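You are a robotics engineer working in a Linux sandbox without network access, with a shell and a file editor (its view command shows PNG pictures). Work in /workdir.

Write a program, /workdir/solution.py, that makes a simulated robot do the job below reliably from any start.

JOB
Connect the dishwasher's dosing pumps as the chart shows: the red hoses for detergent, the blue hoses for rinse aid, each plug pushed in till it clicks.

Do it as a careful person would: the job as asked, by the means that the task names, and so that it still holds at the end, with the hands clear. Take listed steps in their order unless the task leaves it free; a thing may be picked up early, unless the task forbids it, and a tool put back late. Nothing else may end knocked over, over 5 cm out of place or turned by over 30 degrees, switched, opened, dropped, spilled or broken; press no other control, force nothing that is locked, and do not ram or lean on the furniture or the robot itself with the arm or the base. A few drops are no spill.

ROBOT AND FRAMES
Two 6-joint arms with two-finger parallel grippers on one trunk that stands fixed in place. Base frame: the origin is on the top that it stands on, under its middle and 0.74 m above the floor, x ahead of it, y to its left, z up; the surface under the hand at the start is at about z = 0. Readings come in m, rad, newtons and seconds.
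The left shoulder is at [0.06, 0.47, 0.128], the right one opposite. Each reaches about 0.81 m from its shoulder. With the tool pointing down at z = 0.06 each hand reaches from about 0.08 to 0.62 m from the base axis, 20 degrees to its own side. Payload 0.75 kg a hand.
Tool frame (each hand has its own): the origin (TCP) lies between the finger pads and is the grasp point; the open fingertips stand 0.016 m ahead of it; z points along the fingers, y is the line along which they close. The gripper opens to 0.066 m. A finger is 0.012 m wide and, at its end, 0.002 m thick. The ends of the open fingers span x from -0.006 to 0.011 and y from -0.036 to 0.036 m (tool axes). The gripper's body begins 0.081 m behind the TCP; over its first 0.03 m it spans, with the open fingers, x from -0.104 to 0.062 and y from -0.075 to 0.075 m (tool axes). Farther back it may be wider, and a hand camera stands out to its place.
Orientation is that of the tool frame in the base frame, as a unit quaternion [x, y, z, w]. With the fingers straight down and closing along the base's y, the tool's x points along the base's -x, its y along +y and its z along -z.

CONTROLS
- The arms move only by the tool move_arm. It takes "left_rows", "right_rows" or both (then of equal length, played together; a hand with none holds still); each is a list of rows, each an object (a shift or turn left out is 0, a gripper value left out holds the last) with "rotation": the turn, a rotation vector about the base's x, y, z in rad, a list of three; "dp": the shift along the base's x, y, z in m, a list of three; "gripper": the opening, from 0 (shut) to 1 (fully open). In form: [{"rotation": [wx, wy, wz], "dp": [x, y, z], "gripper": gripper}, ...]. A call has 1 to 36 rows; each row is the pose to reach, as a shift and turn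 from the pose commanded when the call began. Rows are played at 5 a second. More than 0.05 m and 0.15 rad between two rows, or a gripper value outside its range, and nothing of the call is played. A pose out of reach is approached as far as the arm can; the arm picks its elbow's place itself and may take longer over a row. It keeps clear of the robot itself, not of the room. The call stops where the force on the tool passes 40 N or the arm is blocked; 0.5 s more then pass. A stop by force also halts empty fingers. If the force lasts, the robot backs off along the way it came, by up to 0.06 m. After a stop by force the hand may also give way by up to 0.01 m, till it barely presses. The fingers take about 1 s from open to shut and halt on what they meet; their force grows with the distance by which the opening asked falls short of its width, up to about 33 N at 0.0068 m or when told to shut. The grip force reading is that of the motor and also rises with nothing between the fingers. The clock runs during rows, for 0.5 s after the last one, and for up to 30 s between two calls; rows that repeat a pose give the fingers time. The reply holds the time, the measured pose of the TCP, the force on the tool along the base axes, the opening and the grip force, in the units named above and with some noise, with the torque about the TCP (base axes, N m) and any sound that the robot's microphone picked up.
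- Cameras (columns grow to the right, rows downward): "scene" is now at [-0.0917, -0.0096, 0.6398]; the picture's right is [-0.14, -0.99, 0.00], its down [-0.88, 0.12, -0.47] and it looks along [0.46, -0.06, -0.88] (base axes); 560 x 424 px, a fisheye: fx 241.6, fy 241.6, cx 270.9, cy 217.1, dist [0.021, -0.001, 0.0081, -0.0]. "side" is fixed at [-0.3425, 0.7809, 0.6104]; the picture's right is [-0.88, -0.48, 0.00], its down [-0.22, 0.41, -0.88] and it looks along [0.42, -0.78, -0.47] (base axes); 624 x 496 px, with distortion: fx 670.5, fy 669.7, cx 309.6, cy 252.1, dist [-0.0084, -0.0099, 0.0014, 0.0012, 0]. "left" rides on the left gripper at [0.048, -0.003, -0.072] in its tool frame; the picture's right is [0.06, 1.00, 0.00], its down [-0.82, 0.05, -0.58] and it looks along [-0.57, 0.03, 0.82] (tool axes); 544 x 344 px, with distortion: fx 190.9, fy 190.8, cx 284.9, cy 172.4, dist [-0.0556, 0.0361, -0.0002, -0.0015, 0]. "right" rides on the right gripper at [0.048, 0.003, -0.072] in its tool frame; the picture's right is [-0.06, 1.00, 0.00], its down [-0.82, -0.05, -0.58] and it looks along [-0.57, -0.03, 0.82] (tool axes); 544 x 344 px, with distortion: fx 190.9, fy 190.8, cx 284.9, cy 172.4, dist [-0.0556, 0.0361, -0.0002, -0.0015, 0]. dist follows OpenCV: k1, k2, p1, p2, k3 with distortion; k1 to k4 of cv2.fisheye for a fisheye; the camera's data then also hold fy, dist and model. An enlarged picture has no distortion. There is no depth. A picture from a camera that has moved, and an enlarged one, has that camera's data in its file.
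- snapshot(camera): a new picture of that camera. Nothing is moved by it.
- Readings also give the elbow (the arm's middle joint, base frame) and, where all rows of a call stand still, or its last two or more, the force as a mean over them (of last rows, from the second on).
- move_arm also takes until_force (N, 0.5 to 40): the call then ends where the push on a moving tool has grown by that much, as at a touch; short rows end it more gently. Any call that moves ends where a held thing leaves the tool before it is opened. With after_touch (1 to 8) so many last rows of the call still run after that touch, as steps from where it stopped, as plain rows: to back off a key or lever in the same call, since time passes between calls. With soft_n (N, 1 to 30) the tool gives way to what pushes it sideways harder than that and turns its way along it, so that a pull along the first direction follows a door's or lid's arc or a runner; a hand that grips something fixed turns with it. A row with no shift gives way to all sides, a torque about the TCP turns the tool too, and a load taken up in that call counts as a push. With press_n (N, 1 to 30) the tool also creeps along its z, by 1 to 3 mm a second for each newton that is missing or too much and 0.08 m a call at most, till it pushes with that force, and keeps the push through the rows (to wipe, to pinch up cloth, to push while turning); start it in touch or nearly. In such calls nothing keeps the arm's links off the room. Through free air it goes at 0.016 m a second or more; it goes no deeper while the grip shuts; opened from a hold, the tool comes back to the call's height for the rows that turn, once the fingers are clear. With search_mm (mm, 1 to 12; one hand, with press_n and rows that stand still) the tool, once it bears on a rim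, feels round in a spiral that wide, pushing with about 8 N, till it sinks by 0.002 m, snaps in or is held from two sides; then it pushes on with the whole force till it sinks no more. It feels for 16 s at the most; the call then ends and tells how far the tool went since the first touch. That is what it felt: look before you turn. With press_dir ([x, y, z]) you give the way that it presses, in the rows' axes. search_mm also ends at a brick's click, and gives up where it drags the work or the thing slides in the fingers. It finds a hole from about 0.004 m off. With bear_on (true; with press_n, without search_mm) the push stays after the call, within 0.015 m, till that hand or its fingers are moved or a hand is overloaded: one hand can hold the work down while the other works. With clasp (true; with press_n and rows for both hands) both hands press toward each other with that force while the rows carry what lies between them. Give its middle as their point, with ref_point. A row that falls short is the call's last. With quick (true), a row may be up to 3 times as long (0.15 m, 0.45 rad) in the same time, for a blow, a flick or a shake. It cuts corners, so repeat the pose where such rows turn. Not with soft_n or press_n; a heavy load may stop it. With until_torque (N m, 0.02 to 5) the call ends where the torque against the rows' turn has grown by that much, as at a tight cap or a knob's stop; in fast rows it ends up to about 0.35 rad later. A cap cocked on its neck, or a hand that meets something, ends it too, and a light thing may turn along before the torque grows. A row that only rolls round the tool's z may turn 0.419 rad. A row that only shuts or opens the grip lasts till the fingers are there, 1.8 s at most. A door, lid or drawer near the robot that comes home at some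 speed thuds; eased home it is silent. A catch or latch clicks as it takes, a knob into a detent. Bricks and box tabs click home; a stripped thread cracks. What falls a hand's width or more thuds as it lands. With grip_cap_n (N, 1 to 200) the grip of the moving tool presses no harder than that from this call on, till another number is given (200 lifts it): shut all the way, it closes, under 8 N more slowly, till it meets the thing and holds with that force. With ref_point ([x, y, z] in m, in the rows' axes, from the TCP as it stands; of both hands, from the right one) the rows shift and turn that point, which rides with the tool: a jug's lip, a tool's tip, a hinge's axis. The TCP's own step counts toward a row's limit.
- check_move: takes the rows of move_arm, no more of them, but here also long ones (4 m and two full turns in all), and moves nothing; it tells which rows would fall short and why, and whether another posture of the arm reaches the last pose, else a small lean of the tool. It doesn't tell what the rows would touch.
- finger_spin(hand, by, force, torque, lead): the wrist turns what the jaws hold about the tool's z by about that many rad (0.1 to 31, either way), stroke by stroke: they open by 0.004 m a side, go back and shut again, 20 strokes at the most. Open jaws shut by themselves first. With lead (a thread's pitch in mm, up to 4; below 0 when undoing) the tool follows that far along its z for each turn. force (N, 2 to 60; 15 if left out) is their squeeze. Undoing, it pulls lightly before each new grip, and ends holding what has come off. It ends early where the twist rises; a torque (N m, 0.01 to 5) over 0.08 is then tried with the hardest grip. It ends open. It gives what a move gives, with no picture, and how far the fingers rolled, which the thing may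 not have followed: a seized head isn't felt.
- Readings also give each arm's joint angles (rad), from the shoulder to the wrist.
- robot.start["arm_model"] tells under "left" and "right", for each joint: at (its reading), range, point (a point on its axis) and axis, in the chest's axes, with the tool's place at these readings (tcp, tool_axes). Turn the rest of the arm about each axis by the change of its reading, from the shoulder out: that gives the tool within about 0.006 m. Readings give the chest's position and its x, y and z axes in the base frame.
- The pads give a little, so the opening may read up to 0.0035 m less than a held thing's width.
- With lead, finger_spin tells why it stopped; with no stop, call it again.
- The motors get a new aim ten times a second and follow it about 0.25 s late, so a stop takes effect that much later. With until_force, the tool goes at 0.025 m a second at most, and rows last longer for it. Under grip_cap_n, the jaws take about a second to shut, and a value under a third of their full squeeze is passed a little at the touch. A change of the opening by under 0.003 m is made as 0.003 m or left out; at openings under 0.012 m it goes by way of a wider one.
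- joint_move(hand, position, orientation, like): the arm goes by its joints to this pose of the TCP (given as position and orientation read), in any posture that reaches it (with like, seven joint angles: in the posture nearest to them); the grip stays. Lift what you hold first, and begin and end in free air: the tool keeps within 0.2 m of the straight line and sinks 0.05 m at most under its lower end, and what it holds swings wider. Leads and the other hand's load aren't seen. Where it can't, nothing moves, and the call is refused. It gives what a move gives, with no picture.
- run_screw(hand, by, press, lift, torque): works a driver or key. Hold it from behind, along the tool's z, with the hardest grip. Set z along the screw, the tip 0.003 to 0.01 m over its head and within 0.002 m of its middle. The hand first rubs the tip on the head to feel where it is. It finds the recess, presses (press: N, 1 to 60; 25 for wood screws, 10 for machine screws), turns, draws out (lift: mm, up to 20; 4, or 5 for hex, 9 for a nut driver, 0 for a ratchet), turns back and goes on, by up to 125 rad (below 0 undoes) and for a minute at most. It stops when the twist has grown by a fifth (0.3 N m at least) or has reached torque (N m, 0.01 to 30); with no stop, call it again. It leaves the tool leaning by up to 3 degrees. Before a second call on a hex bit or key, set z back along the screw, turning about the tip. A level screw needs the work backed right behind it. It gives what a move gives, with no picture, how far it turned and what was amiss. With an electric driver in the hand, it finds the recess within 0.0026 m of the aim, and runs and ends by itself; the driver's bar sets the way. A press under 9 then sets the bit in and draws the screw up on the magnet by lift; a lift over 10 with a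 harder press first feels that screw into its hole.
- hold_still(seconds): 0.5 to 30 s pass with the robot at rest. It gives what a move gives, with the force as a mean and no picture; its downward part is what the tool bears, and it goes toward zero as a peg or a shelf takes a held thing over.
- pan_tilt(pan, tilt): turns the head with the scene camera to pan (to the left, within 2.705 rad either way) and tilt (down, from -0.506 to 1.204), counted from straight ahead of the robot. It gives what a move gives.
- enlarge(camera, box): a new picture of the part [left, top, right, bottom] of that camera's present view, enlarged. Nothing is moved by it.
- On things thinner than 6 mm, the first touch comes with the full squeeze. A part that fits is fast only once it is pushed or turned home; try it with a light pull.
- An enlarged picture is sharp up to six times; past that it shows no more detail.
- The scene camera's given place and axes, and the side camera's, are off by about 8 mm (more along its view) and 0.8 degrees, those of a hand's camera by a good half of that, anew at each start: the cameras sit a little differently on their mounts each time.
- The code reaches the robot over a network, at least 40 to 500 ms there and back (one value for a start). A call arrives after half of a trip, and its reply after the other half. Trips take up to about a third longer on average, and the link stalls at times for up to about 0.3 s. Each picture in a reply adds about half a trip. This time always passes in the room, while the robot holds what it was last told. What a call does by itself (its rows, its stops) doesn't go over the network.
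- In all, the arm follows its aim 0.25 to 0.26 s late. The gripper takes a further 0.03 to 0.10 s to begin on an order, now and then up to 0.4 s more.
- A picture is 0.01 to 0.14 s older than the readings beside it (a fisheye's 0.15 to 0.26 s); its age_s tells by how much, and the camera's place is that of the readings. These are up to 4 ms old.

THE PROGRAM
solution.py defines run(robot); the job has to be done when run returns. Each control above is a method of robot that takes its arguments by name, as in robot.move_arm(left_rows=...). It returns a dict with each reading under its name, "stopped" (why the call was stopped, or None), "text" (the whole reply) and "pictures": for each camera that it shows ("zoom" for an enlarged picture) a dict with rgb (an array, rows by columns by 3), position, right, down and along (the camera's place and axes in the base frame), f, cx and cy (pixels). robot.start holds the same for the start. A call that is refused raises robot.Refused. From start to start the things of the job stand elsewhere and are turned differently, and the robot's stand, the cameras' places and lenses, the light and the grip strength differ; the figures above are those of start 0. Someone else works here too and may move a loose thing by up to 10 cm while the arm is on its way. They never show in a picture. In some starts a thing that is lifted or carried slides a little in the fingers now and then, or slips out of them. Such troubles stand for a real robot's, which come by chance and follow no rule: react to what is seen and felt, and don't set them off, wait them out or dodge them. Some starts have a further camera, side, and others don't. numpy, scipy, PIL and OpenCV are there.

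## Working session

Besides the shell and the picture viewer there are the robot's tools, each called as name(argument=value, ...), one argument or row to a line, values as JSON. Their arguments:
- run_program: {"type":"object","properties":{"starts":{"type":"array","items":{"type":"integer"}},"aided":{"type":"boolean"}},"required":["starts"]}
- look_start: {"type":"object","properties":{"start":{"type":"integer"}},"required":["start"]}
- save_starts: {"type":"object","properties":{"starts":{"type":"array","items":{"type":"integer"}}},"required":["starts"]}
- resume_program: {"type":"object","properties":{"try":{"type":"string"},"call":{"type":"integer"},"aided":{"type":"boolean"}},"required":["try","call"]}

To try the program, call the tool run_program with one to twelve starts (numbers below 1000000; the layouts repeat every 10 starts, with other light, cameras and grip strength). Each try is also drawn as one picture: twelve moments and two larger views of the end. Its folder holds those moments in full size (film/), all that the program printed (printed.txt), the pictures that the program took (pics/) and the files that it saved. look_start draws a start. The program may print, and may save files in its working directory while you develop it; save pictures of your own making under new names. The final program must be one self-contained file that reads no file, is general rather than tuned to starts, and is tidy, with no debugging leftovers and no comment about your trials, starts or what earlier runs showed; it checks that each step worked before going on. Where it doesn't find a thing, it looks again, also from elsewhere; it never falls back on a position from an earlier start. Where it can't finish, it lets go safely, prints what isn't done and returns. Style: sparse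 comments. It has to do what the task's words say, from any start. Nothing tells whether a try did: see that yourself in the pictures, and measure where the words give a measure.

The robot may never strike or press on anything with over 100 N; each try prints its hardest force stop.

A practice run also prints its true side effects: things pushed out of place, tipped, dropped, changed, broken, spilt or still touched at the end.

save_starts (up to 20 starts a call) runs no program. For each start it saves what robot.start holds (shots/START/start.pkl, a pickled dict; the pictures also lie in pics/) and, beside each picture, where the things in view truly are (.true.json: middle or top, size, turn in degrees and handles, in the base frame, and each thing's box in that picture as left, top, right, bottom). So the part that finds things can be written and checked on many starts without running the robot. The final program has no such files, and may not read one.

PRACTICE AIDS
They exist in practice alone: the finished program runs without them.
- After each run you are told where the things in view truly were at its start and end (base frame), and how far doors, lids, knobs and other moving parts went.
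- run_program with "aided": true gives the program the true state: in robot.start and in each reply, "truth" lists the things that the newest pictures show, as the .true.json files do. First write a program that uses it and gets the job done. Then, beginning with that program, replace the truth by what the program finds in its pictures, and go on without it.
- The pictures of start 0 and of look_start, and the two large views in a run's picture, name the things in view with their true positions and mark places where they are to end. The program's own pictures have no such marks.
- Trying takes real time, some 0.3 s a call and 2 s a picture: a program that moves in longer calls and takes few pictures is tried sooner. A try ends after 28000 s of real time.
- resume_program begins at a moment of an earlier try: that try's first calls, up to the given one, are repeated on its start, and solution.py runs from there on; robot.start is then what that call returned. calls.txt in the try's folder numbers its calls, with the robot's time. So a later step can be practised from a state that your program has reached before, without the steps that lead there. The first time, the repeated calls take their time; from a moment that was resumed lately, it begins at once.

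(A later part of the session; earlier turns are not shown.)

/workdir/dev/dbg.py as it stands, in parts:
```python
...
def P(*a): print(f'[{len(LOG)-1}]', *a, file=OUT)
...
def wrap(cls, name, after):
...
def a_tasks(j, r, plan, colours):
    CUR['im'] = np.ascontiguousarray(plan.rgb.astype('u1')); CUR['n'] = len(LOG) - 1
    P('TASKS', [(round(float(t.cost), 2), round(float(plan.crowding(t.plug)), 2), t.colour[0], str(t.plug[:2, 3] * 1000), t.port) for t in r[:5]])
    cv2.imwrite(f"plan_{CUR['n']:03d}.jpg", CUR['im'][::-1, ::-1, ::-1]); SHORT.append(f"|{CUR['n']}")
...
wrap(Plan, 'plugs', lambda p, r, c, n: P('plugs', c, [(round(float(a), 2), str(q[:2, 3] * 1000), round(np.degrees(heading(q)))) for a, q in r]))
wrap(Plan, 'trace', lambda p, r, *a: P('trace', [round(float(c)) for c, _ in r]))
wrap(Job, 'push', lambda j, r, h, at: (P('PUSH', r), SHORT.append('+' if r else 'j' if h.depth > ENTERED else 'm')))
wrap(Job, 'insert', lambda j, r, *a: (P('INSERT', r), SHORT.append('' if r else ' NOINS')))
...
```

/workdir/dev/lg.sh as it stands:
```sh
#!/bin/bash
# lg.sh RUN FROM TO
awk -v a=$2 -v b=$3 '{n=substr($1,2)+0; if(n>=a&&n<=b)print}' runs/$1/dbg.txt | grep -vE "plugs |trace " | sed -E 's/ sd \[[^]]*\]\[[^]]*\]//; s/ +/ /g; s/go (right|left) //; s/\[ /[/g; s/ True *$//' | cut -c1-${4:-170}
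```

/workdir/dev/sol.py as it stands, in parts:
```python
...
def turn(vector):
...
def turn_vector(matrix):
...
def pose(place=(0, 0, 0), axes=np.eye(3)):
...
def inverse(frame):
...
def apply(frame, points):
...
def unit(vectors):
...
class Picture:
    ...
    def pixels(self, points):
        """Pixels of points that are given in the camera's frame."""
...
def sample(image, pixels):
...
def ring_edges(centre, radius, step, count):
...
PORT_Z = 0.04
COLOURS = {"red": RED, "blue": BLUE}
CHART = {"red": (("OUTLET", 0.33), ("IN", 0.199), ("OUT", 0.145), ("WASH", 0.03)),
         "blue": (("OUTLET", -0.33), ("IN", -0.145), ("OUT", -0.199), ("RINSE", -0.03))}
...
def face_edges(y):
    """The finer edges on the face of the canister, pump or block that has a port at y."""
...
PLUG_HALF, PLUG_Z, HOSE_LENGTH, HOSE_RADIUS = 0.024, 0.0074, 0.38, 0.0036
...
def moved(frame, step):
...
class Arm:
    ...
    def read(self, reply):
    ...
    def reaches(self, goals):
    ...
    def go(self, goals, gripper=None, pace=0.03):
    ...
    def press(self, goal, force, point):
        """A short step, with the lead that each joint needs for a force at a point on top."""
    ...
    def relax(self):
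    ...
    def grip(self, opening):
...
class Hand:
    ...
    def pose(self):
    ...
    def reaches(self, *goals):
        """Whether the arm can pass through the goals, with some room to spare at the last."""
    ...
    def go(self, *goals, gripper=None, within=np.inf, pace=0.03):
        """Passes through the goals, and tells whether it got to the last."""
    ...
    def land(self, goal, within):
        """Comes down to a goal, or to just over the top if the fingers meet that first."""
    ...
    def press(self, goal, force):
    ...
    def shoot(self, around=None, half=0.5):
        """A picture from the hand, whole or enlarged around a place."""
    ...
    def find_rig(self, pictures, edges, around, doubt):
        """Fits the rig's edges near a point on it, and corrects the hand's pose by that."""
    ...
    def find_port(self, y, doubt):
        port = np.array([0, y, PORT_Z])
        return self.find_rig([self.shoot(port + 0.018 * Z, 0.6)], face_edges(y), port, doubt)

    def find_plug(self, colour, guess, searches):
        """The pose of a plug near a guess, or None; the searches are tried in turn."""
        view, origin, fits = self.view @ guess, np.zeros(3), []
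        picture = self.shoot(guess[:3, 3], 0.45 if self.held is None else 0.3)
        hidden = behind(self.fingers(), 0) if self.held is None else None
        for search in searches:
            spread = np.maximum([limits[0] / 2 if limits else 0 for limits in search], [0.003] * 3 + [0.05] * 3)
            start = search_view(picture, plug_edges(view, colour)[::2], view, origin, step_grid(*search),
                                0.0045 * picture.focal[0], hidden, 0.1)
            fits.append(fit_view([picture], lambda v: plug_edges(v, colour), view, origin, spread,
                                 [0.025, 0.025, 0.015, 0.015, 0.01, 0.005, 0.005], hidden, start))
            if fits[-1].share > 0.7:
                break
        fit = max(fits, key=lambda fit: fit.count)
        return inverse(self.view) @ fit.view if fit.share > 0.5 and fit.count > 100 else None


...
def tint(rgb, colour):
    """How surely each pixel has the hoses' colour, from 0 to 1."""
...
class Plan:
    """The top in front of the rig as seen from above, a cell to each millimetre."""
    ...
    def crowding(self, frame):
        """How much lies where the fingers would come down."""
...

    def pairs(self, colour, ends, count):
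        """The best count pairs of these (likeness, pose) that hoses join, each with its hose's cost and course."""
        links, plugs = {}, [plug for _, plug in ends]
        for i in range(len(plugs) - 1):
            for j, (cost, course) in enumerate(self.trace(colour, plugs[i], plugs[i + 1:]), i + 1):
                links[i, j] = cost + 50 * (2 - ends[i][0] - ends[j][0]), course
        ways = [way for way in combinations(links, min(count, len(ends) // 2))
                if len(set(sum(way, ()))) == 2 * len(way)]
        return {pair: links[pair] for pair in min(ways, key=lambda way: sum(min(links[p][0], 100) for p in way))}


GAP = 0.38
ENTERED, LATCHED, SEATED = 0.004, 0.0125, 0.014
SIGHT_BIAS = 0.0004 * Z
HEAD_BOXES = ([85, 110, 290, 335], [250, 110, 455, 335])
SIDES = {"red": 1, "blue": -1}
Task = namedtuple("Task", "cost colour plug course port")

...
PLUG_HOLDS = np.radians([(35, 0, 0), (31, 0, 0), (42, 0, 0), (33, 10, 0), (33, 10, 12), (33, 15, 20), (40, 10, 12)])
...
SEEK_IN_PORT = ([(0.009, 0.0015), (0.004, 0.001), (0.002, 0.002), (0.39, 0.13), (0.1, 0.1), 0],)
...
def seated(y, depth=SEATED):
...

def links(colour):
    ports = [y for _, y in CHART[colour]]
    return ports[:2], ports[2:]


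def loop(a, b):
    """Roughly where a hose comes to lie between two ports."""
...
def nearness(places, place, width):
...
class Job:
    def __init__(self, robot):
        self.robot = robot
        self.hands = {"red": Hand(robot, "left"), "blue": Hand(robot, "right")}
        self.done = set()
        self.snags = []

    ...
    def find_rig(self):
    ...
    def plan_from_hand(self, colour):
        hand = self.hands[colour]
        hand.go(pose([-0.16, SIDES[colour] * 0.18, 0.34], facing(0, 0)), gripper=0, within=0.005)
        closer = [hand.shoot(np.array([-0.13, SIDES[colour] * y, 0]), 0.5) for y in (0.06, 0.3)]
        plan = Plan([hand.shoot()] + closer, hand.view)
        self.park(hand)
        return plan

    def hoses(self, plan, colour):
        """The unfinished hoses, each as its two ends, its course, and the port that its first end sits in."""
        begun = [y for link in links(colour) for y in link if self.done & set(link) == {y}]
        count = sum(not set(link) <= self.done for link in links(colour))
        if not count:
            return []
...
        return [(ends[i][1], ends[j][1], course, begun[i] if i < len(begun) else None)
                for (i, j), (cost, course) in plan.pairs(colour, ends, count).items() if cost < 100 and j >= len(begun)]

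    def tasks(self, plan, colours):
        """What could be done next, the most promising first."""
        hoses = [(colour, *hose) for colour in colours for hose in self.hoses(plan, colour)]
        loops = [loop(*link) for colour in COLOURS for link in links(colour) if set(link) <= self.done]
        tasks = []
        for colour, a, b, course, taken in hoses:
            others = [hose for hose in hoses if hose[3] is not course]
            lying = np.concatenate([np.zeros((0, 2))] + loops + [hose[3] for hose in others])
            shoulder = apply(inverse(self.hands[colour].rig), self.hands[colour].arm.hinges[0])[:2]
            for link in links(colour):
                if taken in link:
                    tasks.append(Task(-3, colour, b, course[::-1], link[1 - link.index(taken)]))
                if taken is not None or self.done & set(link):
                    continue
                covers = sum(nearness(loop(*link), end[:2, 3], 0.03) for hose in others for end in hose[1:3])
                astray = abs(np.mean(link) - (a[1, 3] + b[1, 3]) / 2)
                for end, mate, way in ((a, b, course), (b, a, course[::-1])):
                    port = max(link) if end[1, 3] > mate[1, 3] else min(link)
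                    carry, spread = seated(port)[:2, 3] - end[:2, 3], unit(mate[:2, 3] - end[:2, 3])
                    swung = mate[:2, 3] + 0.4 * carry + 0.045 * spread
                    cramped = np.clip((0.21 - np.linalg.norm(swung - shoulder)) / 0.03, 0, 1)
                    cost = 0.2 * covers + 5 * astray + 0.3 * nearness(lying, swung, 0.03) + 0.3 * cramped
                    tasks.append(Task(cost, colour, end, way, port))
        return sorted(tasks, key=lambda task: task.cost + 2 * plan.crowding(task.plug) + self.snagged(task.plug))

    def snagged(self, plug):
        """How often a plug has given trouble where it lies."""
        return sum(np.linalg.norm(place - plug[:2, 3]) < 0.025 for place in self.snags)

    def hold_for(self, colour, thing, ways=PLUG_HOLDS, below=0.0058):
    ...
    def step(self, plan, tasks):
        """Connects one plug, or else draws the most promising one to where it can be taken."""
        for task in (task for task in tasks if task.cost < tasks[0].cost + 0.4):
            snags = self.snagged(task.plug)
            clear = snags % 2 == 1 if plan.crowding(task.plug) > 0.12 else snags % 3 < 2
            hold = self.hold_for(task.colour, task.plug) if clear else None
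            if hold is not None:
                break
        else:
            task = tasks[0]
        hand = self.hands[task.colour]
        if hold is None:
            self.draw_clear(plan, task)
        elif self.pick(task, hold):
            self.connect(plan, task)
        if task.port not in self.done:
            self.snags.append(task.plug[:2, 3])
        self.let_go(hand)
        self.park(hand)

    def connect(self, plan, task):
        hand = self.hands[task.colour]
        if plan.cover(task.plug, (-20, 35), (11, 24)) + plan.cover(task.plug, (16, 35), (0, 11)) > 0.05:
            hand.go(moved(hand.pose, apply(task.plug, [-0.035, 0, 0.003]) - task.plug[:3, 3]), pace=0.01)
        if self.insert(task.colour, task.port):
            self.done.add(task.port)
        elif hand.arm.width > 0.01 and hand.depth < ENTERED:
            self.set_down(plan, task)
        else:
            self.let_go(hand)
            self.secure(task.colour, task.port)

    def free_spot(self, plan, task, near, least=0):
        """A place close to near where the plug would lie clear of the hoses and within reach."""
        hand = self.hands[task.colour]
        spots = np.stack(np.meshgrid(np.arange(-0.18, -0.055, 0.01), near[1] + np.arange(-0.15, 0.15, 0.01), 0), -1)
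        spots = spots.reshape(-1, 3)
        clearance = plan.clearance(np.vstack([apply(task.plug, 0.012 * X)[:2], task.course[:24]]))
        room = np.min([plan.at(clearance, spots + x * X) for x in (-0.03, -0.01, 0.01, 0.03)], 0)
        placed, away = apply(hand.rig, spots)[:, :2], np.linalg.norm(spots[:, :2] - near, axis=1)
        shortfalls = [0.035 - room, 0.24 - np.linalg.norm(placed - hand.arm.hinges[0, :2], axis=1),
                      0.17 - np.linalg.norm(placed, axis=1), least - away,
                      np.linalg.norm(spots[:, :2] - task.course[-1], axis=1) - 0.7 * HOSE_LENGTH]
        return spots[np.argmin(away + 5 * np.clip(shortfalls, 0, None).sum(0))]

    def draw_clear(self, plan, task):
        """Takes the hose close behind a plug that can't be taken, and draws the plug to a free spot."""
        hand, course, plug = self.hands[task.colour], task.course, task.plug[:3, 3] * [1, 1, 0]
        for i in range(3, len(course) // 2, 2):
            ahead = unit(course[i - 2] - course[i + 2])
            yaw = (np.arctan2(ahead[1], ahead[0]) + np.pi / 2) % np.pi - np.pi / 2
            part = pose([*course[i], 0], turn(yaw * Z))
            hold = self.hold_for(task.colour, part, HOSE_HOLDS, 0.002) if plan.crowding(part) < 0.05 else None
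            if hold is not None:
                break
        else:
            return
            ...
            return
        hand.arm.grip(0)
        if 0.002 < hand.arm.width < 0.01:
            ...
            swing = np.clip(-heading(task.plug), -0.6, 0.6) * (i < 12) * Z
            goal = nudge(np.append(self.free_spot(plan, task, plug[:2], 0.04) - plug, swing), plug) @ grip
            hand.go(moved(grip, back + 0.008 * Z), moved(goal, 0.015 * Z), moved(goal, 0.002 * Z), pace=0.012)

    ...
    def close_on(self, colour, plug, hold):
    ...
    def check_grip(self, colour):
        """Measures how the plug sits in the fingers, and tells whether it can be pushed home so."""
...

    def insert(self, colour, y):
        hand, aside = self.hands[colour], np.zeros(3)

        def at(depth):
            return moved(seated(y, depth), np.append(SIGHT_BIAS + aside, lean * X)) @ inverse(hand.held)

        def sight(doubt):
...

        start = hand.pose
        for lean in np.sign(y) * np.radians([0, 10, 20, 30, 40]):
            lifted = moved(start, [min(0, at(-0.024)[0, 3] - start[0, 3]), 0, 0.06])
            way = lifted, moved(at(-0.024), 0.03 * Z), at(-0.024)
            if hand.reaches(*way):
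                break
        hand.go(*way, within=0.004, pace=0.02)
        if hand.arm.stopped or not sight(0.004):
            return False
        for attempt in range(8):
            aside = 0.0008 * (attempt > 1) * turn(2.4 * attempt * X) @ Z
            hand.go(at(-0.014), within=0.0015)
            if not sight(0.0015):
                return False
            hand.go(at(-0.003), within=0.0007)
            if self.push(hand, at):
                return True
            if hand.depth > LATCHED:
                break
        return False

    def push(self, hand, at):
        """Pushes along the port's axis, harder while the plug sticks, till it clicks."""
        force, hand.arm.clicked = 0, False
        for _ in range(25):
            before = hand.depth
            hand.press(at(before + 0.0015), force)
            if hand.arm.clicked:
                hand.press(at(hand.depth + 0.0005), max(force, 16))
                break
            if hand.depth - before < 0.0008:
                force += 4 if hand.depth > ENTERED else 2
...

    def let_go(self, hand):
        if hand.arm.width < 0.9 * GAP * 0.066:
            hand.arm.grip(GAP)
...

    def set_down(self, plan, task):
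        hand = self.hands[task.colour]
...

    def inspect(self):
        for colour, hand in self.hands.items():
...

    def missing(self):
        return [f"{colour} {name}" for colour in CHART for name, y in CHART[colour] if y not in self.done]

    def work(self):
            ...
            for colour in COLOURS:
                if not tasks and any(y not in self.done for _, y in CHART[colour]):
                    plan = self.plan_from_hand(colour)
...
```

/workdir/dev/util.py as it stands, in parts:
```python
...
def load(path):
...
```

```bash
cd /workdir && python3 - <<'EOF'
p='src/e_scene.py'; s=open(p).read()
i=s.index('    def pairs(')
s=s[:i]+'''    def pairs(self, colour, ends, count):
        """Up to count pairs of these (likeness, pose) that hoses join: the course from each end, and if it's sure."""
        plugs = [plug for _, plug in ends]
        traces = [self.trace(colour, plug, plugs) for plug in plugs]
        costs = {(i, j): min(traces[i][j][0], traces[j][i][0], 70) + 150 * (2 - ends[i][0] - ends[j][0])
                 for i, j in combinations(range(len(ends)), 2)}
        totals = {way: sum(min(costs[pair], 100) for pair in way)
                  for way in combinations(costs, min(count, len(ends) // 2)) if len(set(sum(way, ()))) == 2 * len(way)}
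        best = min(totals, key=totals.get)
        rivals = [way for way in totals if totals[way] < totals[best] + 12]
        return {(i, j): (traces[i][j][1], traces[j][i][1], all((i, j) in way for way in rivals))
                for i, j in best if costs[i, j] < 100}
'''
open(p,'w').write(s)

p='src/d_hand.py'; s=open(p).read()
s=s.replace('''        port = np.array([0, y, PORT_Z])
        return self.find_rig([self.shoot(port + 0.018 * Z, 0.6)], face_edges(y), port, doubt)
''','''        """Corrects the hand's pose by a sight of a port; gives the picture, or None."""
        port, edges = np.array([0, y, PORT_Z]), face_edges(y)
        if self.held is None:
            edges = edges[np.linalg.norm(edges[:, 0] - port, axis=1) > 0.006]
        picture = self.shoot(port + 0.018 * Z, 0.6)
        return picture if self.find_rig([picture], edges, port, doubt) else None
''')
s=s.replace("fit.share > 0.5 and fit.count > 100","fit.share > 0.42 and fit.count > 100")
open(p,'w').write(s)

p='src/f_job.py'; s=open(p).read()
s=s.replace("ENTERED, LATCHED, SEATED = 0.004, 0.0125, 0.014\nSIGHT_BIAS = 0.0004 * Z","ENTERED, LATCHED, SEATED = 0.004, 0.0122, 0.014\nSIGHT_BIAS, PITCH_BIAS = 0.0003, 0.01")
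s=s.replace('''Task = namedtuple("Task", "cost colour plug course port")''','''Hose = namedtuple("Hose", "colour ends courses port sure")
Task = namedtuple("Task", "cost colour plug course port sure")''')
s=s.replace('''def links(colour):''','''def entering(y, depth, lean, pitch=0.0):
    """A plug's pose with its tip at this depth on a port's axis."""
    tip = pose([depth, y, PORT_Z + SIGHT_BIAS], turn((PITCH_BIAS + pitch) * Y) @ turn(lean * X))
    return tip @ pose(-PLUG_HALF * X)


def links(colour):''')
s=s.replace("        self.done = set()\n","        self.filled, self.latched = set(), set()\n")
a=s.index('    def hoses('); b=s.index('    def snagged(')
s=s[:a]+'''    def hoses(self, plan, colour):
        """The unfinished hoses; a hose's port is the one that its first end sits in, if any."""
        begun = [y for link in links(colour) for y in link if self.filled & set(link) == {y}]
        count = sum(not set(link) <= self.filled for link in links(colour))
        if not count:
            return []
        ends = [(1, seated(y)) for y in begun] + plan.plugs(colour, 2 * count - len(begun) + 3)
        return [Hose(colour, (ends[i][1], ends[j][1]), courses, begun[i] if i < len(begun) else None, sure or not begun)
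                for (i, j), (*courses, sure) in plan.pairs(colour, ends, count).items() if j >= len(begun)]

    def tasks(self, plan, colours):
        """What could be done next, the most promising first."""
        hoses = [hose for colour in colours for hose in self.hoses(plan, colour)]
        loops = [loop(*link) for colour in COLOURS for link in links(colour) if set(link) <= self.filled]
        tasks = []
        for hose in hoses:
            hand, others = self.hands[hose.colour], [other for other in hoses if other is not hose]
            lying = np.concatenate([np.zeros((0, 2))] + loops + [other.courses[0] for other in others])
            shoulder = apply(inverse(hand.rig), hand.arm.hinges[0])[:2]
            for link in links(hose.colour):
                if hose.port in link:
                    port = link[1 - link.index(hose.port)]
                    tasks.append(Task(-3, hose.colour, hose.ends[1], hose.courses[1], port, hose.sure))
                if hose.port is not None or self.filled & set(link):
                    continue
                covers = sum(nearness(loop(*link), end[:2, 3], 0.03) for other in others for end in other.ends)
                astray = abs(np.mean(link) - np.mean([end[1, 3] for end in hose.ends]))
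                for end, mate, course in zip(hose.ends, hose.ends[::-1], hose.courses):
                    port = max(link) if end[1, 3] > mate[1, 3] else min(link)
                    carry, spread = seated(port)[:2, 3] - end[:2, 3], unit(mate[:2, 3] - end[:2, 3])
                    swung = mate[:2, 3] + 0.4 * carry + 0.045 * spread
                    cramped = np.clip((0.21 - np.linalg.norm(swung - shoulder)) / 0.03, 0, 1)
                    cost = 0.2 * covers + 5 * astray + 0.3 * nearness(lying, swung, 0.03) + 0.3 * cramped
                    tasks.append(Task(cost, hose.colour, end, course, port, hose.sure))
        return sorted(tasks, key=lambda task: task.cost + 2 * plan.crowding(task.plug) + self.snagged(task.plug))

'''+s[b:]
s=s.replace('''        hand = self.hands[colour]
        for tilt, roll, twist in ways''','''        hand = self.hands[colour]
        if thing[2, 3] < PORT_Z / 2 and any(thing[0, 3] > -0.055 and abs(thing[1, 3] - y) < 0.025 for y in self.filled):
            return None
        for tilt, roll, twist in ways''')
s=s.replace("self.hold_for(task.colour, task.plug) if clear else None","self.hold_for(task.colour, task.plug) if clear and task.sure else None")
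s=s.replace('''        if task.port not in self.done:
            self.snags''','''        if task.port not in self.filled:
            self.snags''')
a=s.index('        if self.insert(task.colour, task.port):'); b=s.index('    def free_spot(')
s=s[:a]+'''        if self.insert(task.colour, task.port):
            self.filled.add(task.port)
            self.latched.add(task.port)
        elif hand.depth > ENTERED:
            self.let_go(hand)
            self.secure(task.colour, task.port)
        elif hand.arm.width > 0.01:
            self.put_back(hand, taken)

'''+s[b:]
s=s.replace('''    def connect(self, plan, task):
        hand = self.hands[task.colour]
''','''    def connect(self, plan, task):
        hand = self.hands[task.colour]
        taken = hand.pose
''')
s=s.replace("def free_spot(self, plan, task, near, least=0):\n        \"\"\"A place close to near where","def free_spot(self, plan, task):\n        \"\"\"A place not far off where")
s=s.replace("        hand = self.hands[task.colour]\n        spots =","        hand, near = self.hands[task.colour], task.plug[:2, 3]\n        spots =")
s=s.replace("least - away","0.04 - away").replace("self.free_spot(plan, task, plug[:2], 0.04)","self.free_spot(plan, task)")
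a=s.index('    def insert('); b=s.index('    def let_go(')
s=s[:a]+'''    def insert(self, colour, y):
        hand, aside = self.hands[colour], np.zeros(3)

        def at(depth, pitch=0.0):
            return moved(entering(y, depth, lean, pitch), aside) @ inverse(hand.held)

        def sight(doubt):
            return self.check_grip(colour) and hand.find_port(y, doubt)

        start = hand.pose
        for lean in np.sign(y) * np.radians([0, 10, 20, 30, 40]):
            lifted = moved(start, [min(0, at(-0.024)[0, 3] - start[0, 3]), 0, 0.06])
            way = lifted, moved(at(-0.024), 0.03 * Z), at(-0.024)
            if hand.reaches(*way):
                break
        hand.go(*way, within=0.004, pace=0.02)
        if hand.arm.stopped or not sight(0.004):
            return False
        for attempt in range(8):
            aside = 0.0008 * (attempt > 1) * turn(2.4 * attempt * X) @ Z
            hand.go(at(-0.014), within=0.0015)
            if not sight(0.0015):
                return False
            hand.go(at(-0.003), within=0.0007)
            if self.push(hand, at):
                return True
            if hand.depth > LATCHED:
                return False
        hand.go(at(-0.014))
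        return False

    def push(self, hand, at):
        """Pushes along the port's axis till it clicks: harder while the plug sticks, and at last rocking it."""
        force, rock, hand.arm.clicked = 0, 0, False
        for _ in range(25):
            before = hand.depth
            hand.press(at(before + 0.0015, rock), force)
            if hand.arm.clicked:
                hand.press(at(hand.depth + 0.0005), min(max(force, 14), 18))
                break
            if hand.depth - before < 0.0008:
                force += 4 if hand.depth > ENTERED and force < 18 else 2
                rock = 0 if force < 20 else -0.035 if rock > 0 else 0.035
            if hand.arm.stopped or force > (26 if ENTERED < hand.depth < SEATED - 0.001 else 12):
                break
        hand.arm.relax()
        return hand.arm.clicked

    def secure(self, colour, y):
        """Looks at a port from close by, and pushes home a plug that stands out of it."""
        hand = self.hands[colour]
        hold = self.hold_for(colour, seated(y), PLUG_HOLDS[[0, 3, 5]] * [1, 1, 0], 0.005)
        for _ in range(0 if hold is None else 3):
            near = seated(y, 0.006) @ hold
            hand.go(moved(near, 0.05 * Z - 0.01 * X), moved(near, 0.022 * Z - 0.01 * X), gripper=1, within=0.003)
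            picture = hand.find_port(y, 0.004)
            if picture is None:
                continue
            mouth = picture.pixels(apply(hand.view, ring_edges(np.array([0, y, PORT_Z]), 0.002, X, 12)[:, 0]))
            if tint(sample(picture.smooth, mouth), colour).mean() < 0.3:
                self.filled.discard(y)
                self.latched.discard(y)
                break
            plug = hand.find_plug(colour, seated(y, 0.008), SEEK_IN_PORT)
            if plug is None:
                continue
            self.filled.add(y)
            if apply(plug, PLUG_HALF * X)[0] > LATCHED - 0.001 * (y in self.latched):
                self.latched.add(y)
                break
            self.latched.discard(y)
            hand.arm.grip(GAP)
            if self.close_on(colour, plug, hold):
                lean = turn_vector(hand.plug[:3, :3])[0]
                if self.push(hand, lambda depth, pitch=0.0: entering(y, depth, lean, pitch) @ inverse(hand.held)):
                    self.latched.add(y)
            self.let_go(hand)

'''+s[b:]
a=s.index('    def set_down('); b=s.index('    def inspect(')
s=s[:a]+'''    def put_back(self, hand, taken):
        back = moved(hand.pose, min(0, -0.015 - hand.depth) * X)
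        if hand.go(back, moved(taken, 0.04 * Z), moved(taken, 0.008 * Z), pace=0.015):
            hand.land(moved(taken, 0.002 * Z), 0.003)

'''+s[b:]
s=s.replace("for name, y in CHART[colour] if y not in self.done]","for name, y in CHART[colour] if y not in self.latched]")
s=s.replace("any(y not in self.done for _, y in CHART[colour])","any(y not in self.filled for _, y in CHART[colour])")
open(p,'w').write(s)
assert 'self.done' not in s
p='dev/dbg.py'; s=open(p).read()
s=s.replace("j.done","j.latched").replace("t.port) for t in r[:5]","t.port, t.sure) for t in r[:5]")
s=s.replace("wrap(Plan, 'trace', lambda p, r, *a: P('trace', [round(float(c)) for c, _ in r]))","wrap(Plan, 'trace', lambda p, r, *a: P('trace', [round(float(c)) for c, _ in r]))\nwrap(Plan, 'pairs', lambda p, r, *a: P('trace pairs', {k: v[2] for k, v in r.items()}))")
open(p,'w').write(s)
EOF
python3 build.py dbg; cp dev/sol.py dev/sol025.py
cat > dev/r2.py <<'EOF'
import sys,pickle,glob,time; sys.path.insert(0,'dev')
from util import *
from sol import *
import sol
np.set_printoptions(precision=0,suppress=True,linewidth=200)
def mkplan(d):
    p=Plan.__new__(Plan); p.view=d['view']; p.rgb=np.float32(d['rgb']); p.tints={c:tint(p.rgb,c) for c in COLOURS}; return p
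if __name__=='__main__':
  for f in sys.argv[1:]:
    for d in pickle.load(open(f,'rb')):
        j=Job.__new__(Job); j.filled=d['done']; p=mkplan(d)
        for c in d['colours']:
            n=sum(y not in j.filled for _,y in CHART[c])
            if not n: continue
            t=time.time(); log={'tr':[]}
            def pairs(colour,ends,count):
                r=Plan.pairs(p,colour,ends,count); log.update(ends=ends,r=r); return r
            def trace(*a):
                r=Plan.trace(p,*a); log['tr'].append([x[0] for x in r]); return r
            p.pairs=pairs; p.trace=trace
            H=j.hoses(p,c); T=log['tr']
            ok=all(v[2] and min(T[a][b],T[b][a])<15 for (a,b),v in log['r'].items()) and len(log['r'])==(n+1)//2
            if not ok: print(d['s'],d['i'],c,n,[round(float(a),2) for a,_ in log['ends']],{(a,b):(round(T[a][b]),round(T[b][a]),v[2]) for (a,b),v in log['r'].items()},round(time.time()-t,1))
EOF
export OMP_NUM_THREADS=1 OPENBLAS_NUM_THREADS=1; python3 dev/r2.py dev/p023_9.pkl dev/p024_5.pkl > /tmp/a.txt & python3 dev/r2.py dev/p024_1.pkl dev/p024_9.pkl > /tmp/b.txt; wait; cat /tmp/a.txt /tmp/b.txt; dev/lg.sh 024_start4 115 140
```

```text
9 345 red 1 [1.0, 0.81, 0.69, 0.67, 0.6] {(0, 2): (5, 5, False)} 4.4
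9 350 red 1 [1.0, 0.79, 0.7, 0.64, 0.61] {(0, 1): (1514, 16, True)} 4.3
9 407 red 1 [1.0, 0.77, 0.7, 0.65, 0.63] {(0, 1): (1337, 16, True)} 4.4
9 459 red 1 [1.0, 0.81, 0.69, 0.67, 0.66] {(0, 2): (5, 5, False)} 4.3
9 463 red 1 [1.0, 0.8, 0.7, 0.66, 0.64] {(0, 1): (15, 16, True)} 4.4
5 339 blue 1 [1.0, 1.0, 0.84, 0.82, 0.75] {(0, 1): (151, 150, True)} 4.7
5 344 blue 1 [1.0, 1.0, 0.8, 0.74, 0.73] {(0, 1): (122, 176, True)} 4.5
5 420 blue 1 [1.0, 1.0, 0.84, 0.82, 0.72] {(0, 1): (158, 145, True)} 4.7
5 427 blue 1 [1.0, 1.0, 0.8, 0.75, 0.73] {(0, 1): (124, 184, True)} 4.4
5 477 blue 1 [1.0, 1.0, 0.84, 0.82, 0.72] {(0, 1): (158, 149, True)} 4.4
5 483 blue 1 [1.0, 1.0, 0.79, 0.75, 0.63] {(0, 1): (132, 180, True)} 4.3
1 307 red 1 [1.0, 0.8, 0.69, 0.68, 0.66] {} 4.6
1 345 red 1 [1.0, 0.79, 0.69, 0.68, 0.66] {} 4.7
1 385 red 1 [1.0, 0.79, 0.69, 0.68, 0.66] {} 4.5
1 390 red 1 [1.0, 0.82, 0.78, 0.72, 0.72] {(0, 1): (642, 668, False)} 4.7
1 437 red 1 [1.0, 0.79, 0.7, 0.68, 0.66] {} 4.5
1 442 red 1 [1.0, 0.9, 0.62, 0.62, 0.61] {(0, 1): (588, 688, True)} 4.6
1 488 red 1 [1.0, 0.79, 0.69, 0.68, 0.65] {} 4.4
1 493 red 1 [1.0, 0.83, 0.63, 0.63, 0.62] {(0, 1): (594, 707, False)} 4.5
9 335 red 1 [1.0, 0.82, 0.68, 0.67, 0.59] {(0, 2): (5, 6, False)} 4.5
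[115] TASKS [(0.22, 0.0, 'r', '[-176. 255.]', 0.33), (0.22, 0.0, 'r', '[-202. 188.]', 0.199), (0.35, 0.0, 'r', '[-124. -13.]', 0.03), (0.36, 0.0, 'b', '[-127. -272.]', -0
[116] reaches False [-185.2 258. 19.2][hort: row 4, 5 (row 4: the arm would meet the robot's body; short by 0.021 m and 0.0 rad; no clear posture reaches the last pose
[117] reaches False [-184.1 257.6 19.3][hort: row 4, 5 (row 4: the arm would meet the robot's body; short by 0.016 m and 0.0 rad; no clear posture reaches the last pose
[118] reaches False [-187.3 258.7 18.9][hort: row 4, 5 (row 4: the arm would meet the robot's body; short by 0.029 m and 0.0 rad; no clear posture reaches the last pose
[119] reaches True [-185.6 254.9 21.1][
[119] HOLD [9.7 -32.9 -2.9]
[121] [-185.6 254.9 51.1] miss [0.1 -1.2 0. ] F [0.5 10.2 0.6]
[122] plug [-177.6 257.1 7.3][1.2 0.3 -20.3]truth [0.124, 0.274, 0.007] -21.0 90 (share 0.86 n 297)
[123] [-187.1 257.1 27. ] miss [0.1 0.2 1.3] F [1. -2.5 7.3]
[124] plug [-177.1 256.6 7.3][1.4 0. -20.2]truth [0.124, 0.274, 0.007] -21.0 90 (share 0.84 n 290)
[125] [-186.7 256.5 21. ] miss [1.1 0.6 -1.3] F [-0.5 1.6 9.9]
[126] [-186.7 256.5 21. ] miss [0.7 -0.8 0.2] F [3. 0.9 -9.6]
[128] plug [-177.5 255.1 7.8][3.7 -0.5 -20.5]truth [0.123, 0.273, 0.008] -21.0 90 (share 0.74 n 255)
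[128] grip True 0.0139 [-7.7 0.3 -3.1] [-7.7 -1.8 -0.4] 0.74
[128] PICK True [-176. 255. 7.4][0. 0. -18.] 0.33
[129] reaches True [-56.9 328. 54.8][2. 
[130] [-56.9 328. 54.8] miss [-98.6 -55. 27.2] F [1.6 1.3 -0.8] False stopped in row 6 (left hand): the held thing left the tool; the commanded pose is now the measured o
[130] INSERT False
[132] [-169.5 272.6 112.7] miss [1.1 0. -1.3] F [2. -1.7 -9.4] True tip [-136. -63. 57.2]
[133] reaches True [-19.7 330. 52.6][0. 
[133] HOLD [0. -35. 0.]
[135] [-37.7 330. 74.6] miss [1.4 -1.4 -0.2] F [-3.3 8.9 -1.9]
[136] rig True [-4.5 -2. 0.4 62.6 -30.5 -111.3] (share 0.77 n 124) 
[137] plug None (share 0.04 n 13)
[137] SECURE 0.33 False
[138] [-89.2 450.4 300. ] miss [0.4 -1.5 1.1] F [-5. 0.2 -10.8]
[140] TASKS [(0.22, 0.0, 'r', '[-202. 188.]', 0.199), (0.35, 0.0, 'r', '[-124. -13.]', 0.03), (0.36, 0.0, 'b', '[-127. -272.]', -0.145), (0.49, 0.0, 'r', '[-85. 47.]', 0.
```

run_program(
  starts=[41,42,45,48,46,40,49,47],
  aided=true,
)

```text
start 41: the program ran to its end; ended at 533 s after 400 calls; force stops 0; side effects: none; picture: runs/025_start41/film.png
truly, at the start (base frame, m): red hose middle [0.086, 0.285, 0.004]; red hose plug middle [0.184, 0.352, 0.007], turned -73.0 degrees; red hose plug middle [0.205, 0.283, 0.007], turned -73.0 degrees; red hose middle [0.084, 0.116, 0.004]; red hose plug middle [0.197, 0.154, 0.007], turned -89.0 degrees; red hose plug middle [0.198, 0.082, 0.007], turned -89.0 degrees; blue hose middle [0.129, -0.284, 0.004]; blue hose plug middle [0.242, -0.247, 0.007], turned -90.0 degrees; blue hose plug middle [0.243, -0.319, 0.007], turned -90.0 degrees; blue hose middle [0.09, -0.118, 0.004]; blue hose plug middle [0.171, -0.031, 0.007], turned -60.0 degrees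; blue hose plug middle [0.207, -0.094, 0.007], turned -60.0 degrees
truly, at the end (base frame, m): red hose middle [0.18, 0.284, 0.023]; red hose plug middle [0.29, 0.35, 0.04], turned -89.0 degrees; red hose plug middle [0.29, 0.219, 0.04], turned -90.0 degrees; red hose middle [0.179, 0.108, 0.023]; red hose plug middle [0.29, 0.165, 0.04], turned -90.0 degrees; red hose plug middle [0.29, 0.05, 0.04], turned -90.0 degrees; blue hose middle [0.184, -0.217, 0.024]; blue hose plug middle [0.29, -0.125, 0.04], turned -89.0 degrees; blue hose plug middle [0.289, -0.31, 0.039], turned -91.0 degrees; blue hose middle [0.183, -0.094, 0.021]; blue hose plug middle [0.29, -0.01, 0.04], turned -90.0 degrees; blue hose plug middle [0.29, -0.179, 0.04], turned -91.0 degrees
All eight plugs are clicked in as the chart shows.
|28:0.145+|68:0.03+|112:-0.03+|150:-0.199+|191:~0.33+|234:0.199+|275:-0.145+|317:-0.33+|353:........

start 42: the program ran to its end; ended at 614 s after 455 calls; force stops 0; side effects: none; picture: runs/025_start42/film.png
truly, at the start (base frame, m): red hose middle [-0.013, 0.224, 0.004]; red hose plug middle [0.091, 0.282, 0.007], turned -79.0 degrees; red hose plug middle [0.106, 0.211, 0.007], turned -79.0 degrees; red hose middle [0.041, 0.108, 0.004]; red hose plug middle [0.16, 0.104, 0.007], turned -110.0 degrees; red hose plug middle [0.135, 0.036, 0.007], turned -110.0 degrees; blue hose middle [0.056, -0.276, 0.004]; blue hose plug middle [0.159, -0.218, 0.007], turned -78.0 degrees; blue hose plug middle [0.174, -0.288, 0.007], turned -78.0 degrees; blue hose middle [0.112, -0.107, 0.004]; blue hose plug middle [0.216, -0.049, 0.007], turned -79.0 degrees; blue hose plug middle [0.23, -0.119, 0.007], turned -79.0 degrees
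truly, at the end (base frame, m): red hose middle [0.18, 0.284, 0.023]; red hose plug middle [0.29, 0.35, 0.04], turned -89.0 degrees; red hose plug middle [0.289, 0.219, 0.04], turned -90.0 degrees; red hose middle [0.179, 0.108, 0.022]; red hose plug middle [0.29, 0.165, 0.04], turned -90.0 degrees; red hose plug middle [0.29, 0.05, 0.04], turned -90.0 degrees; blue hose middle [0.184, -0.217, 0.026]; blue hose plug middle [0.29, -0.125, 0.04], turned -89.0 degrees; blue hose plug middle [0.29, -0.31, 0.04], turned -91.0 degrees; blue hose middle [0.183, -0.094, 0.021]; blue hose plug middle [0.29, -0.01, 0.04], turned -90.0 degrees; blue hose plug middle [0.29, -0.179, 0.04], turned -91.0 degrees
Not done: the blue hoses don't seem to run as the chart shows
|28:-0.03+|72:-0.199+|117:-0.145+|158:-0.33j NOINS+.|216:0.33+|254:0.199+|292:0.03+|339:0.145j NOINS+.|407:........

start 45: the program ran to its end; ended at 550 s after 433 calls; force stops 0; side effects: none; picture: runs/025_start45/film.png
truly, at the start (base frame, m): red hose middle [0.128, 0.206, 0.004]; red hose plug middle [0.225, 0.274, 0.007], turned -73.0 degrees; red hose plug middle [0.247, 0.205, 0.007], turned -73.0 degrees; red hose middle [0.143, 0.081, 0.004]; red hose plug middle [0.26, 0.105, 0.007], turned -96.0 degrees; red hose plug middle [0.252, 0.033, 0.007], turned -96.0 degrees; blue hose middle [0.053, -0.204, 0.006]; blue hose plug middle [0.158, -0.24, 0.01], turned 84.0 degrees; blue hose plug middle [0.143, -0.26, 0.01], turned 42.0 degrees; blue hose middle [0.141, -0.073, 0.004]; blue hose plug middle [0.249, -0.016, 0.007], turned -77.0 degrees; blue hose plug middle [0.254, -0.084, 0.007], turned -76.0 degrees
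truly, at the end (base frame, m): red hose middle [0.18, 0.283, 0.022]; red hose plug middle [0.289, 0.35, 0.04], turned -88.0 degrees; red hose plug middle [0.29, 0.219, 0.04], turned -90.0 degrees; red hose middle [0.179, 0.107, 0.022]; red hose plug middle [0.29, 0.165, 0.04], turned -90.0 degrees; red hose plug middle [0.29, 0.05, 0.04], turned -90.0 degrees; blue hose middle [0.19, -0.221, 0.039]; blue hose plug middle [0.29, -0.125, 0.04], turned 91.0 degrees; blue hose plug middle [0.29, -0.31, 0.04], turned -89.0 degrees; blue hose middle [0.183, -0.094, 0.022]; blue hose plug middle [0.29, -0.01, 0.04], turned -90.0 degrees; blue hose plug middle [0.29, -0.179, 0.04], turned -91.0 degrees
All eight plugs are clicked in as the chart shows.
|28:0.199+|68:0.33+|113:0.03+|158:0.145+|207:-0.03+|250:-0.199+|291:-0.145+|339:-0.33+|382:........

start 48: the program ran to its end; ended at 701 s after 480 calls; force stops 0; side effects: none; picture: runs/025_start48/film.png
truly, at the start (base frame, m): red hose middle [0.137, 0.248, 0.004]; red hose plug middle [0.221, 0.333, 0.007], turned -62.0 degrees; red hose plug middle [0.254, 0.27, 0.007], turned -62.0 degrees; red hose middle [0.153, 0.115, 0.004]; red hose plug middle [0.257, 0.172, 0.007], turned -79.0 degrees; red hose plug middle [0.271, 0.101, 0.007], turned -79.0 degrees; blue hose middle [0.098, -0.283, 0.004]; blue hose plug middle [0.216, -0.272, 0.007], turned -102.0 degrees; blue hose plug middle [0.201, -0.342, 0.007], turned -102.0 degrees; blue hose middle [0.075, -0.117, 0.004]; blue hose plug middle [0.183, -0.068, 0.007], turned -83.0 degrees; blue hose plug middle [0.191, -0.14, 0.007], turned -83.0 degrees
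truly, at the end (base frame, m): red hose middle [0.18, 0.284, 0.023]; red hose plug middle [0.29, 0.35, 0.04], turned -89.0 degrees; red hose plug middle [0.29, 0.219, 0.04], turned -90.0 degrees; red hose middle [0.179, 0.108, 0.023]; red hose plug middle [0.29, 0.165, 0.04], turned -90.0 degrees; red hose plug middle [0.29, 0.05, 0.04], turned -90.0 degrees; blue hose middle [0.184, -0.217, 0.025]; blue hose plug middle [0.29, -0.125, 0.04], turned -89.0 degrees; blue hose plug middle [0.29, -0.31, 0.04], turned -91.0 degrees; blue hose middle [0.183, -0.095, 0.021]; blue hose plug middle [0.29, -0.01, 0.04], turned -90.0 degrees; blue hose plug middle [0.29, -0.179, 0.04], turned -91.0 degrees
All eight plugs are clicked in as the chart shows.
|28:-0.199+|70:-0.03+|111:0.33 NOINS|126:0.199m+|187:0.33+|231:0.145+|271:0.03+|311:-0.145+|352:-0.33 NOINS|372:-0.33m+|432:........

start 46: the program ran to its end; ended at 677 s after 413 calls; force stops 0; side effects: none; picture: runs/025_start46/film.png
truly, at the start (base frame, m): red hose middle [0.009, 0.241, 0.004]; red hose plug middle [0.081, 0.336, 0.007], turned -55.0 degrees; red hose plug middle [0.123, 0.277, 0.007], turned -55.0 degrees; red hose middle [0.044, 0.098, 0.004]; red hose plug middle [0.143, 0.164, 0.007], turned -74.0 degrees; red hose plug middle [0.163, 0.094, 0.007], turned -74.0 degrees; blue hose middle [0.04, -0.304, 0.004]; blue hose plug middle [0.156, -0.277, 0.007], turned -94.0 degrees; blue hose plug middle [0.151, -0.348, 0.007], turned -94.0 degrees; blue hose middle [0.062, -0.146, 0.004]; blue hose plug middle [0.134, -0.051, 0.007], turned -55.0 degrees; blue hose plug middle [0.175, -0.11, 0.007], turned -55.0 degrees
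truly, at the end (base frame, m): red hose middle [0.13, 0.285, 0.022]; red hose plug middle [0.24, 0.35, 0.04], turned -90.0 degrees; red hose plug middle [0.24, 0.219, 0.04], turned -91.0 degrees; red hose middle [0.129, 0.107, 0.022]; red hose plug middle [0.24, 0.165, 0.04], turned -89.0 degrees; red hose plug middle [0.24, 0.05, 0.04], turned -90.0 degrees; blue hose middle [0.134, -0.217, 0.026]; blue hose plug middle [0.24, -0.125, 0.04], turned -90.0 degrees; blue hose plug middle [0.24, -0.31, 0.04], turned -92.0 degrees; blue hose middle [0.133, -0.094, 0.021]; blue hose plug middle [0.24, -0.01, 0.04], turned -90.0 degrees; blue hose plug middle [0.24, -0.179, 0.04], turned -91.0 degrees
All eight plugs are clicked in as the chart shows.
|28:-0.03+|70:-0.199+|112:0.03+|155:0.145+|197:0.33+|238:0.199+|278:~-0.33+|322:-0.145+|364:........

start 40: the program ran to its end; ended at 513 s after 439 calls; force stops 0; side effects: none; picture: runs/025_start40/film.png
truly, at the start (base frame, m): red hose middle [0.1, 0.283, 0.004]; red hose plug middle [0.201, 0.345, 0.007], turned -76.0 degrees; red hose plug middle [0.218, 0.275, 0.007], turned -76.0 degrees; red hose middle [0.081, 0.16, 0.004]; red hose plug middle [0.199, 0.17, 0.007], turned -103.0 degrees; red hose plug middle [0.183, 0.1, 0.007], turned -103.0 degrees; blue hose middle [0.122, -0.278, 0.004]; blue hose plug middle [0.24, -0.293, 0.007], turned -115.0 degrees; blue hose plug middle [0.209, -0.359, 0.007], turned -115.0 degrees; blue hose middle [0.134, 0.043, 0.004]; blue hose plug middle [0.25, 0.071, 0.007], turned -94.0 degrees; blue hose plug middle [0.244, -0.001, 0.007], turned -94.0 degrees
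truly, at the end (base frame, m): red hose middle [0.18, 0.284, 0.022]; red hose plug middle [0.29, 0.35, 0.04], turned -89.0 degrees; red hose plug middle [0.29, 0.219, 0.04], turned -90.0 degrees; red hose middle [0.179, 0.107, 0.024]; red hose plug middle [0.29, 0.165, 0.04], turned -89.0 degrees; red hose plug middle [0.29, 0.05, 0.04], turned -90.0 degrees; blue hose middle [0.185, -0.216, 0.021]; blue hose plug middle [0.29, -0.125, 0.04], turned -90.0 degrees; blue hose plug middle [0.29, -0.309, 0.04], turned -92.0 degrees; blue hose middle [0.183, -0.094, 0.025]; blue hose plug middle [0.29, -0.01, 0.04], turned -90.0 degrees; blue hose plug middle [0.29, -0.179, 0.04], turned -90.0 degrees
All eight plugs are clicked in as the chart shows.
|28:~0.33m+|87:0.199+|131:0.03+|175:0.145+|219:~-0.33+|260:-0.145+|303:-0.199+|347:-0.03+|388:........

start 49: the program ran to its end; ended at 563 s after 463 calls; force stops 0; side effects: none; picture: runs/025_start49/film.png
truly, at the start (base frame, m): red hose middle [-0.023, 0.197, 0.004]; red hose plug middle [0.067, 0.284, 0.007], turned -62.0 degrees; red hose plug middle [0.094, 0.202, 0.008], turned -66.0 degrees; red hose middle [0.117, 0.205, 0.004]; red hose plug middle [0.236, 0.208, 0.007], turned -106.0 degrees; red hose plug middle [0.216, 0.139, 0.007], turned -106.0 degrees; blue hose middle [0.075, -0.23, 0.004]; blue hose plug middle [0.187, -0.19, 0.007], turned -88.0 degrees; blue hose plug middle [0.189, -0.262, 0.007], turned -88.0 degrees; blue hose middle [0.135, -0.072, 0.004]; blue hose plug middle [0.236, -0.009, 0.007], turned -76.0 degrees; blue hose plug middle [0.254, -0.079, 0.007], turned -76.0 degrees
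truly, at the end (base frame, m): red hose middle [0.18, 0.284, 0.022]; red hose plug middle [0.29, 0.35, 0.04], turned -89.0 degrees; red hose plug middle [0.289, 0.219, 0.04], turned -90.0 degrees; red hose middle [0.179, 0.108, 0.022]; red hose plug middle [0.29, 0.165, 0.04], turned -90.0 degrees; red hose plug middle [0.29, 0.05, 0.04], turned -91.0 degrees; blue hose middle [0.185, -0.217, 0.021]; blue hose plug middle [0.29, -0.125, 0.04], turned -90.0 degrees; blue hose plug middle [0.29, -0.31, 0.04], turned -91.0 degrees; blue hose middle [0.183, -0.094, 0.024]; blue hose plug middle [0.29, -0.01, 0.04], turned -91.0 degrees; blue hose plug middle [0.29, -0.179, 0.04], turned -90.0 degrees
All eight plugs are clicked in as the chart shows.
|28:-0.145+|70:-0.33j NOINS+.|129:-0.199+|177:-0.03+|218:0.03+|259:0.145+|302:0.33+|341:draw0.199|353:0.199j NOINS+.|415:........

start 47: the program ran to its end; ended at 647 s after 411 calls; force stops 0; side effects: none; picture: runs/025_start47/film.png
truly, at the start (base frame, m): red hose middle [0.124, 0.293, 0.004]; red hose plug middle [0.208, 0.377, 0.007], turned -62.0 degrees; red hose plug middle [0.241, 0.313, 0.007], turned -62.0 degrees; red hose middle [0.151, 0.112, 0.004]; red hose plug middle [0.269, 0.118, 0.007], turned -105.0 degrees; red hose plug middle [0.251, 0.049, 0.007], turned -105.0 degrees; blue hose middle [0.06, -0.273, 0.004]; blue hose plug middle [0.175, -0.241, 0.007], turned -92.0 degrees; blue hose plug middle [0.172, -0.313, 0.007], turned -92.0 degrees; blue hose middle [0.112, -0.095, 0.004]; blue hose plug middle [0.23, -0.102, 0.007], turned -111.0 degrees; blue hose plug middle [0.204, -0.169, 0.007], turned -111.0 degrees
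truly, at the end (base frame, m): red hose middle [0.18, 0.285, 0.024]; red hose plug middle [0.29, 0.35, 0.04], turned -90.0 degrees; red hose plug middle [0.29, 0.219, 0.04], turned -90.0 degrees; red hose middle [0.179, 0.107, 0.023]; red hose plug middle [0.29, 0.165, 0.04], turned -89.0 degrees; red hose plug middle [0.29, 0.05, 0.04], turned -90.0 degrees; blue hose middle [0.184, -0.217, 0.025]; blue hose plug middle [0.29, -0.125, 0.04], turned -90.0 degrees; blue hose plug middle [0.29, -0.31, 0.04], turned -91.0 degrees; blue hose middle [0.183, -0.094, 0.021]; blue hose plug middle [0.29, -0.01, 0.04], turned -90.0 degrees; blue hose plug middle [0.29, -0.179, 0.04], turned -91.0 degrees
All eight plugs are clicked in as the chart shows.
|28:0.03+|68:0.145+|110:-0.199+|154:-0.03+|196:-0.145+|238:-0.33+|276:~0.33+|315:0.199+|360:........
```

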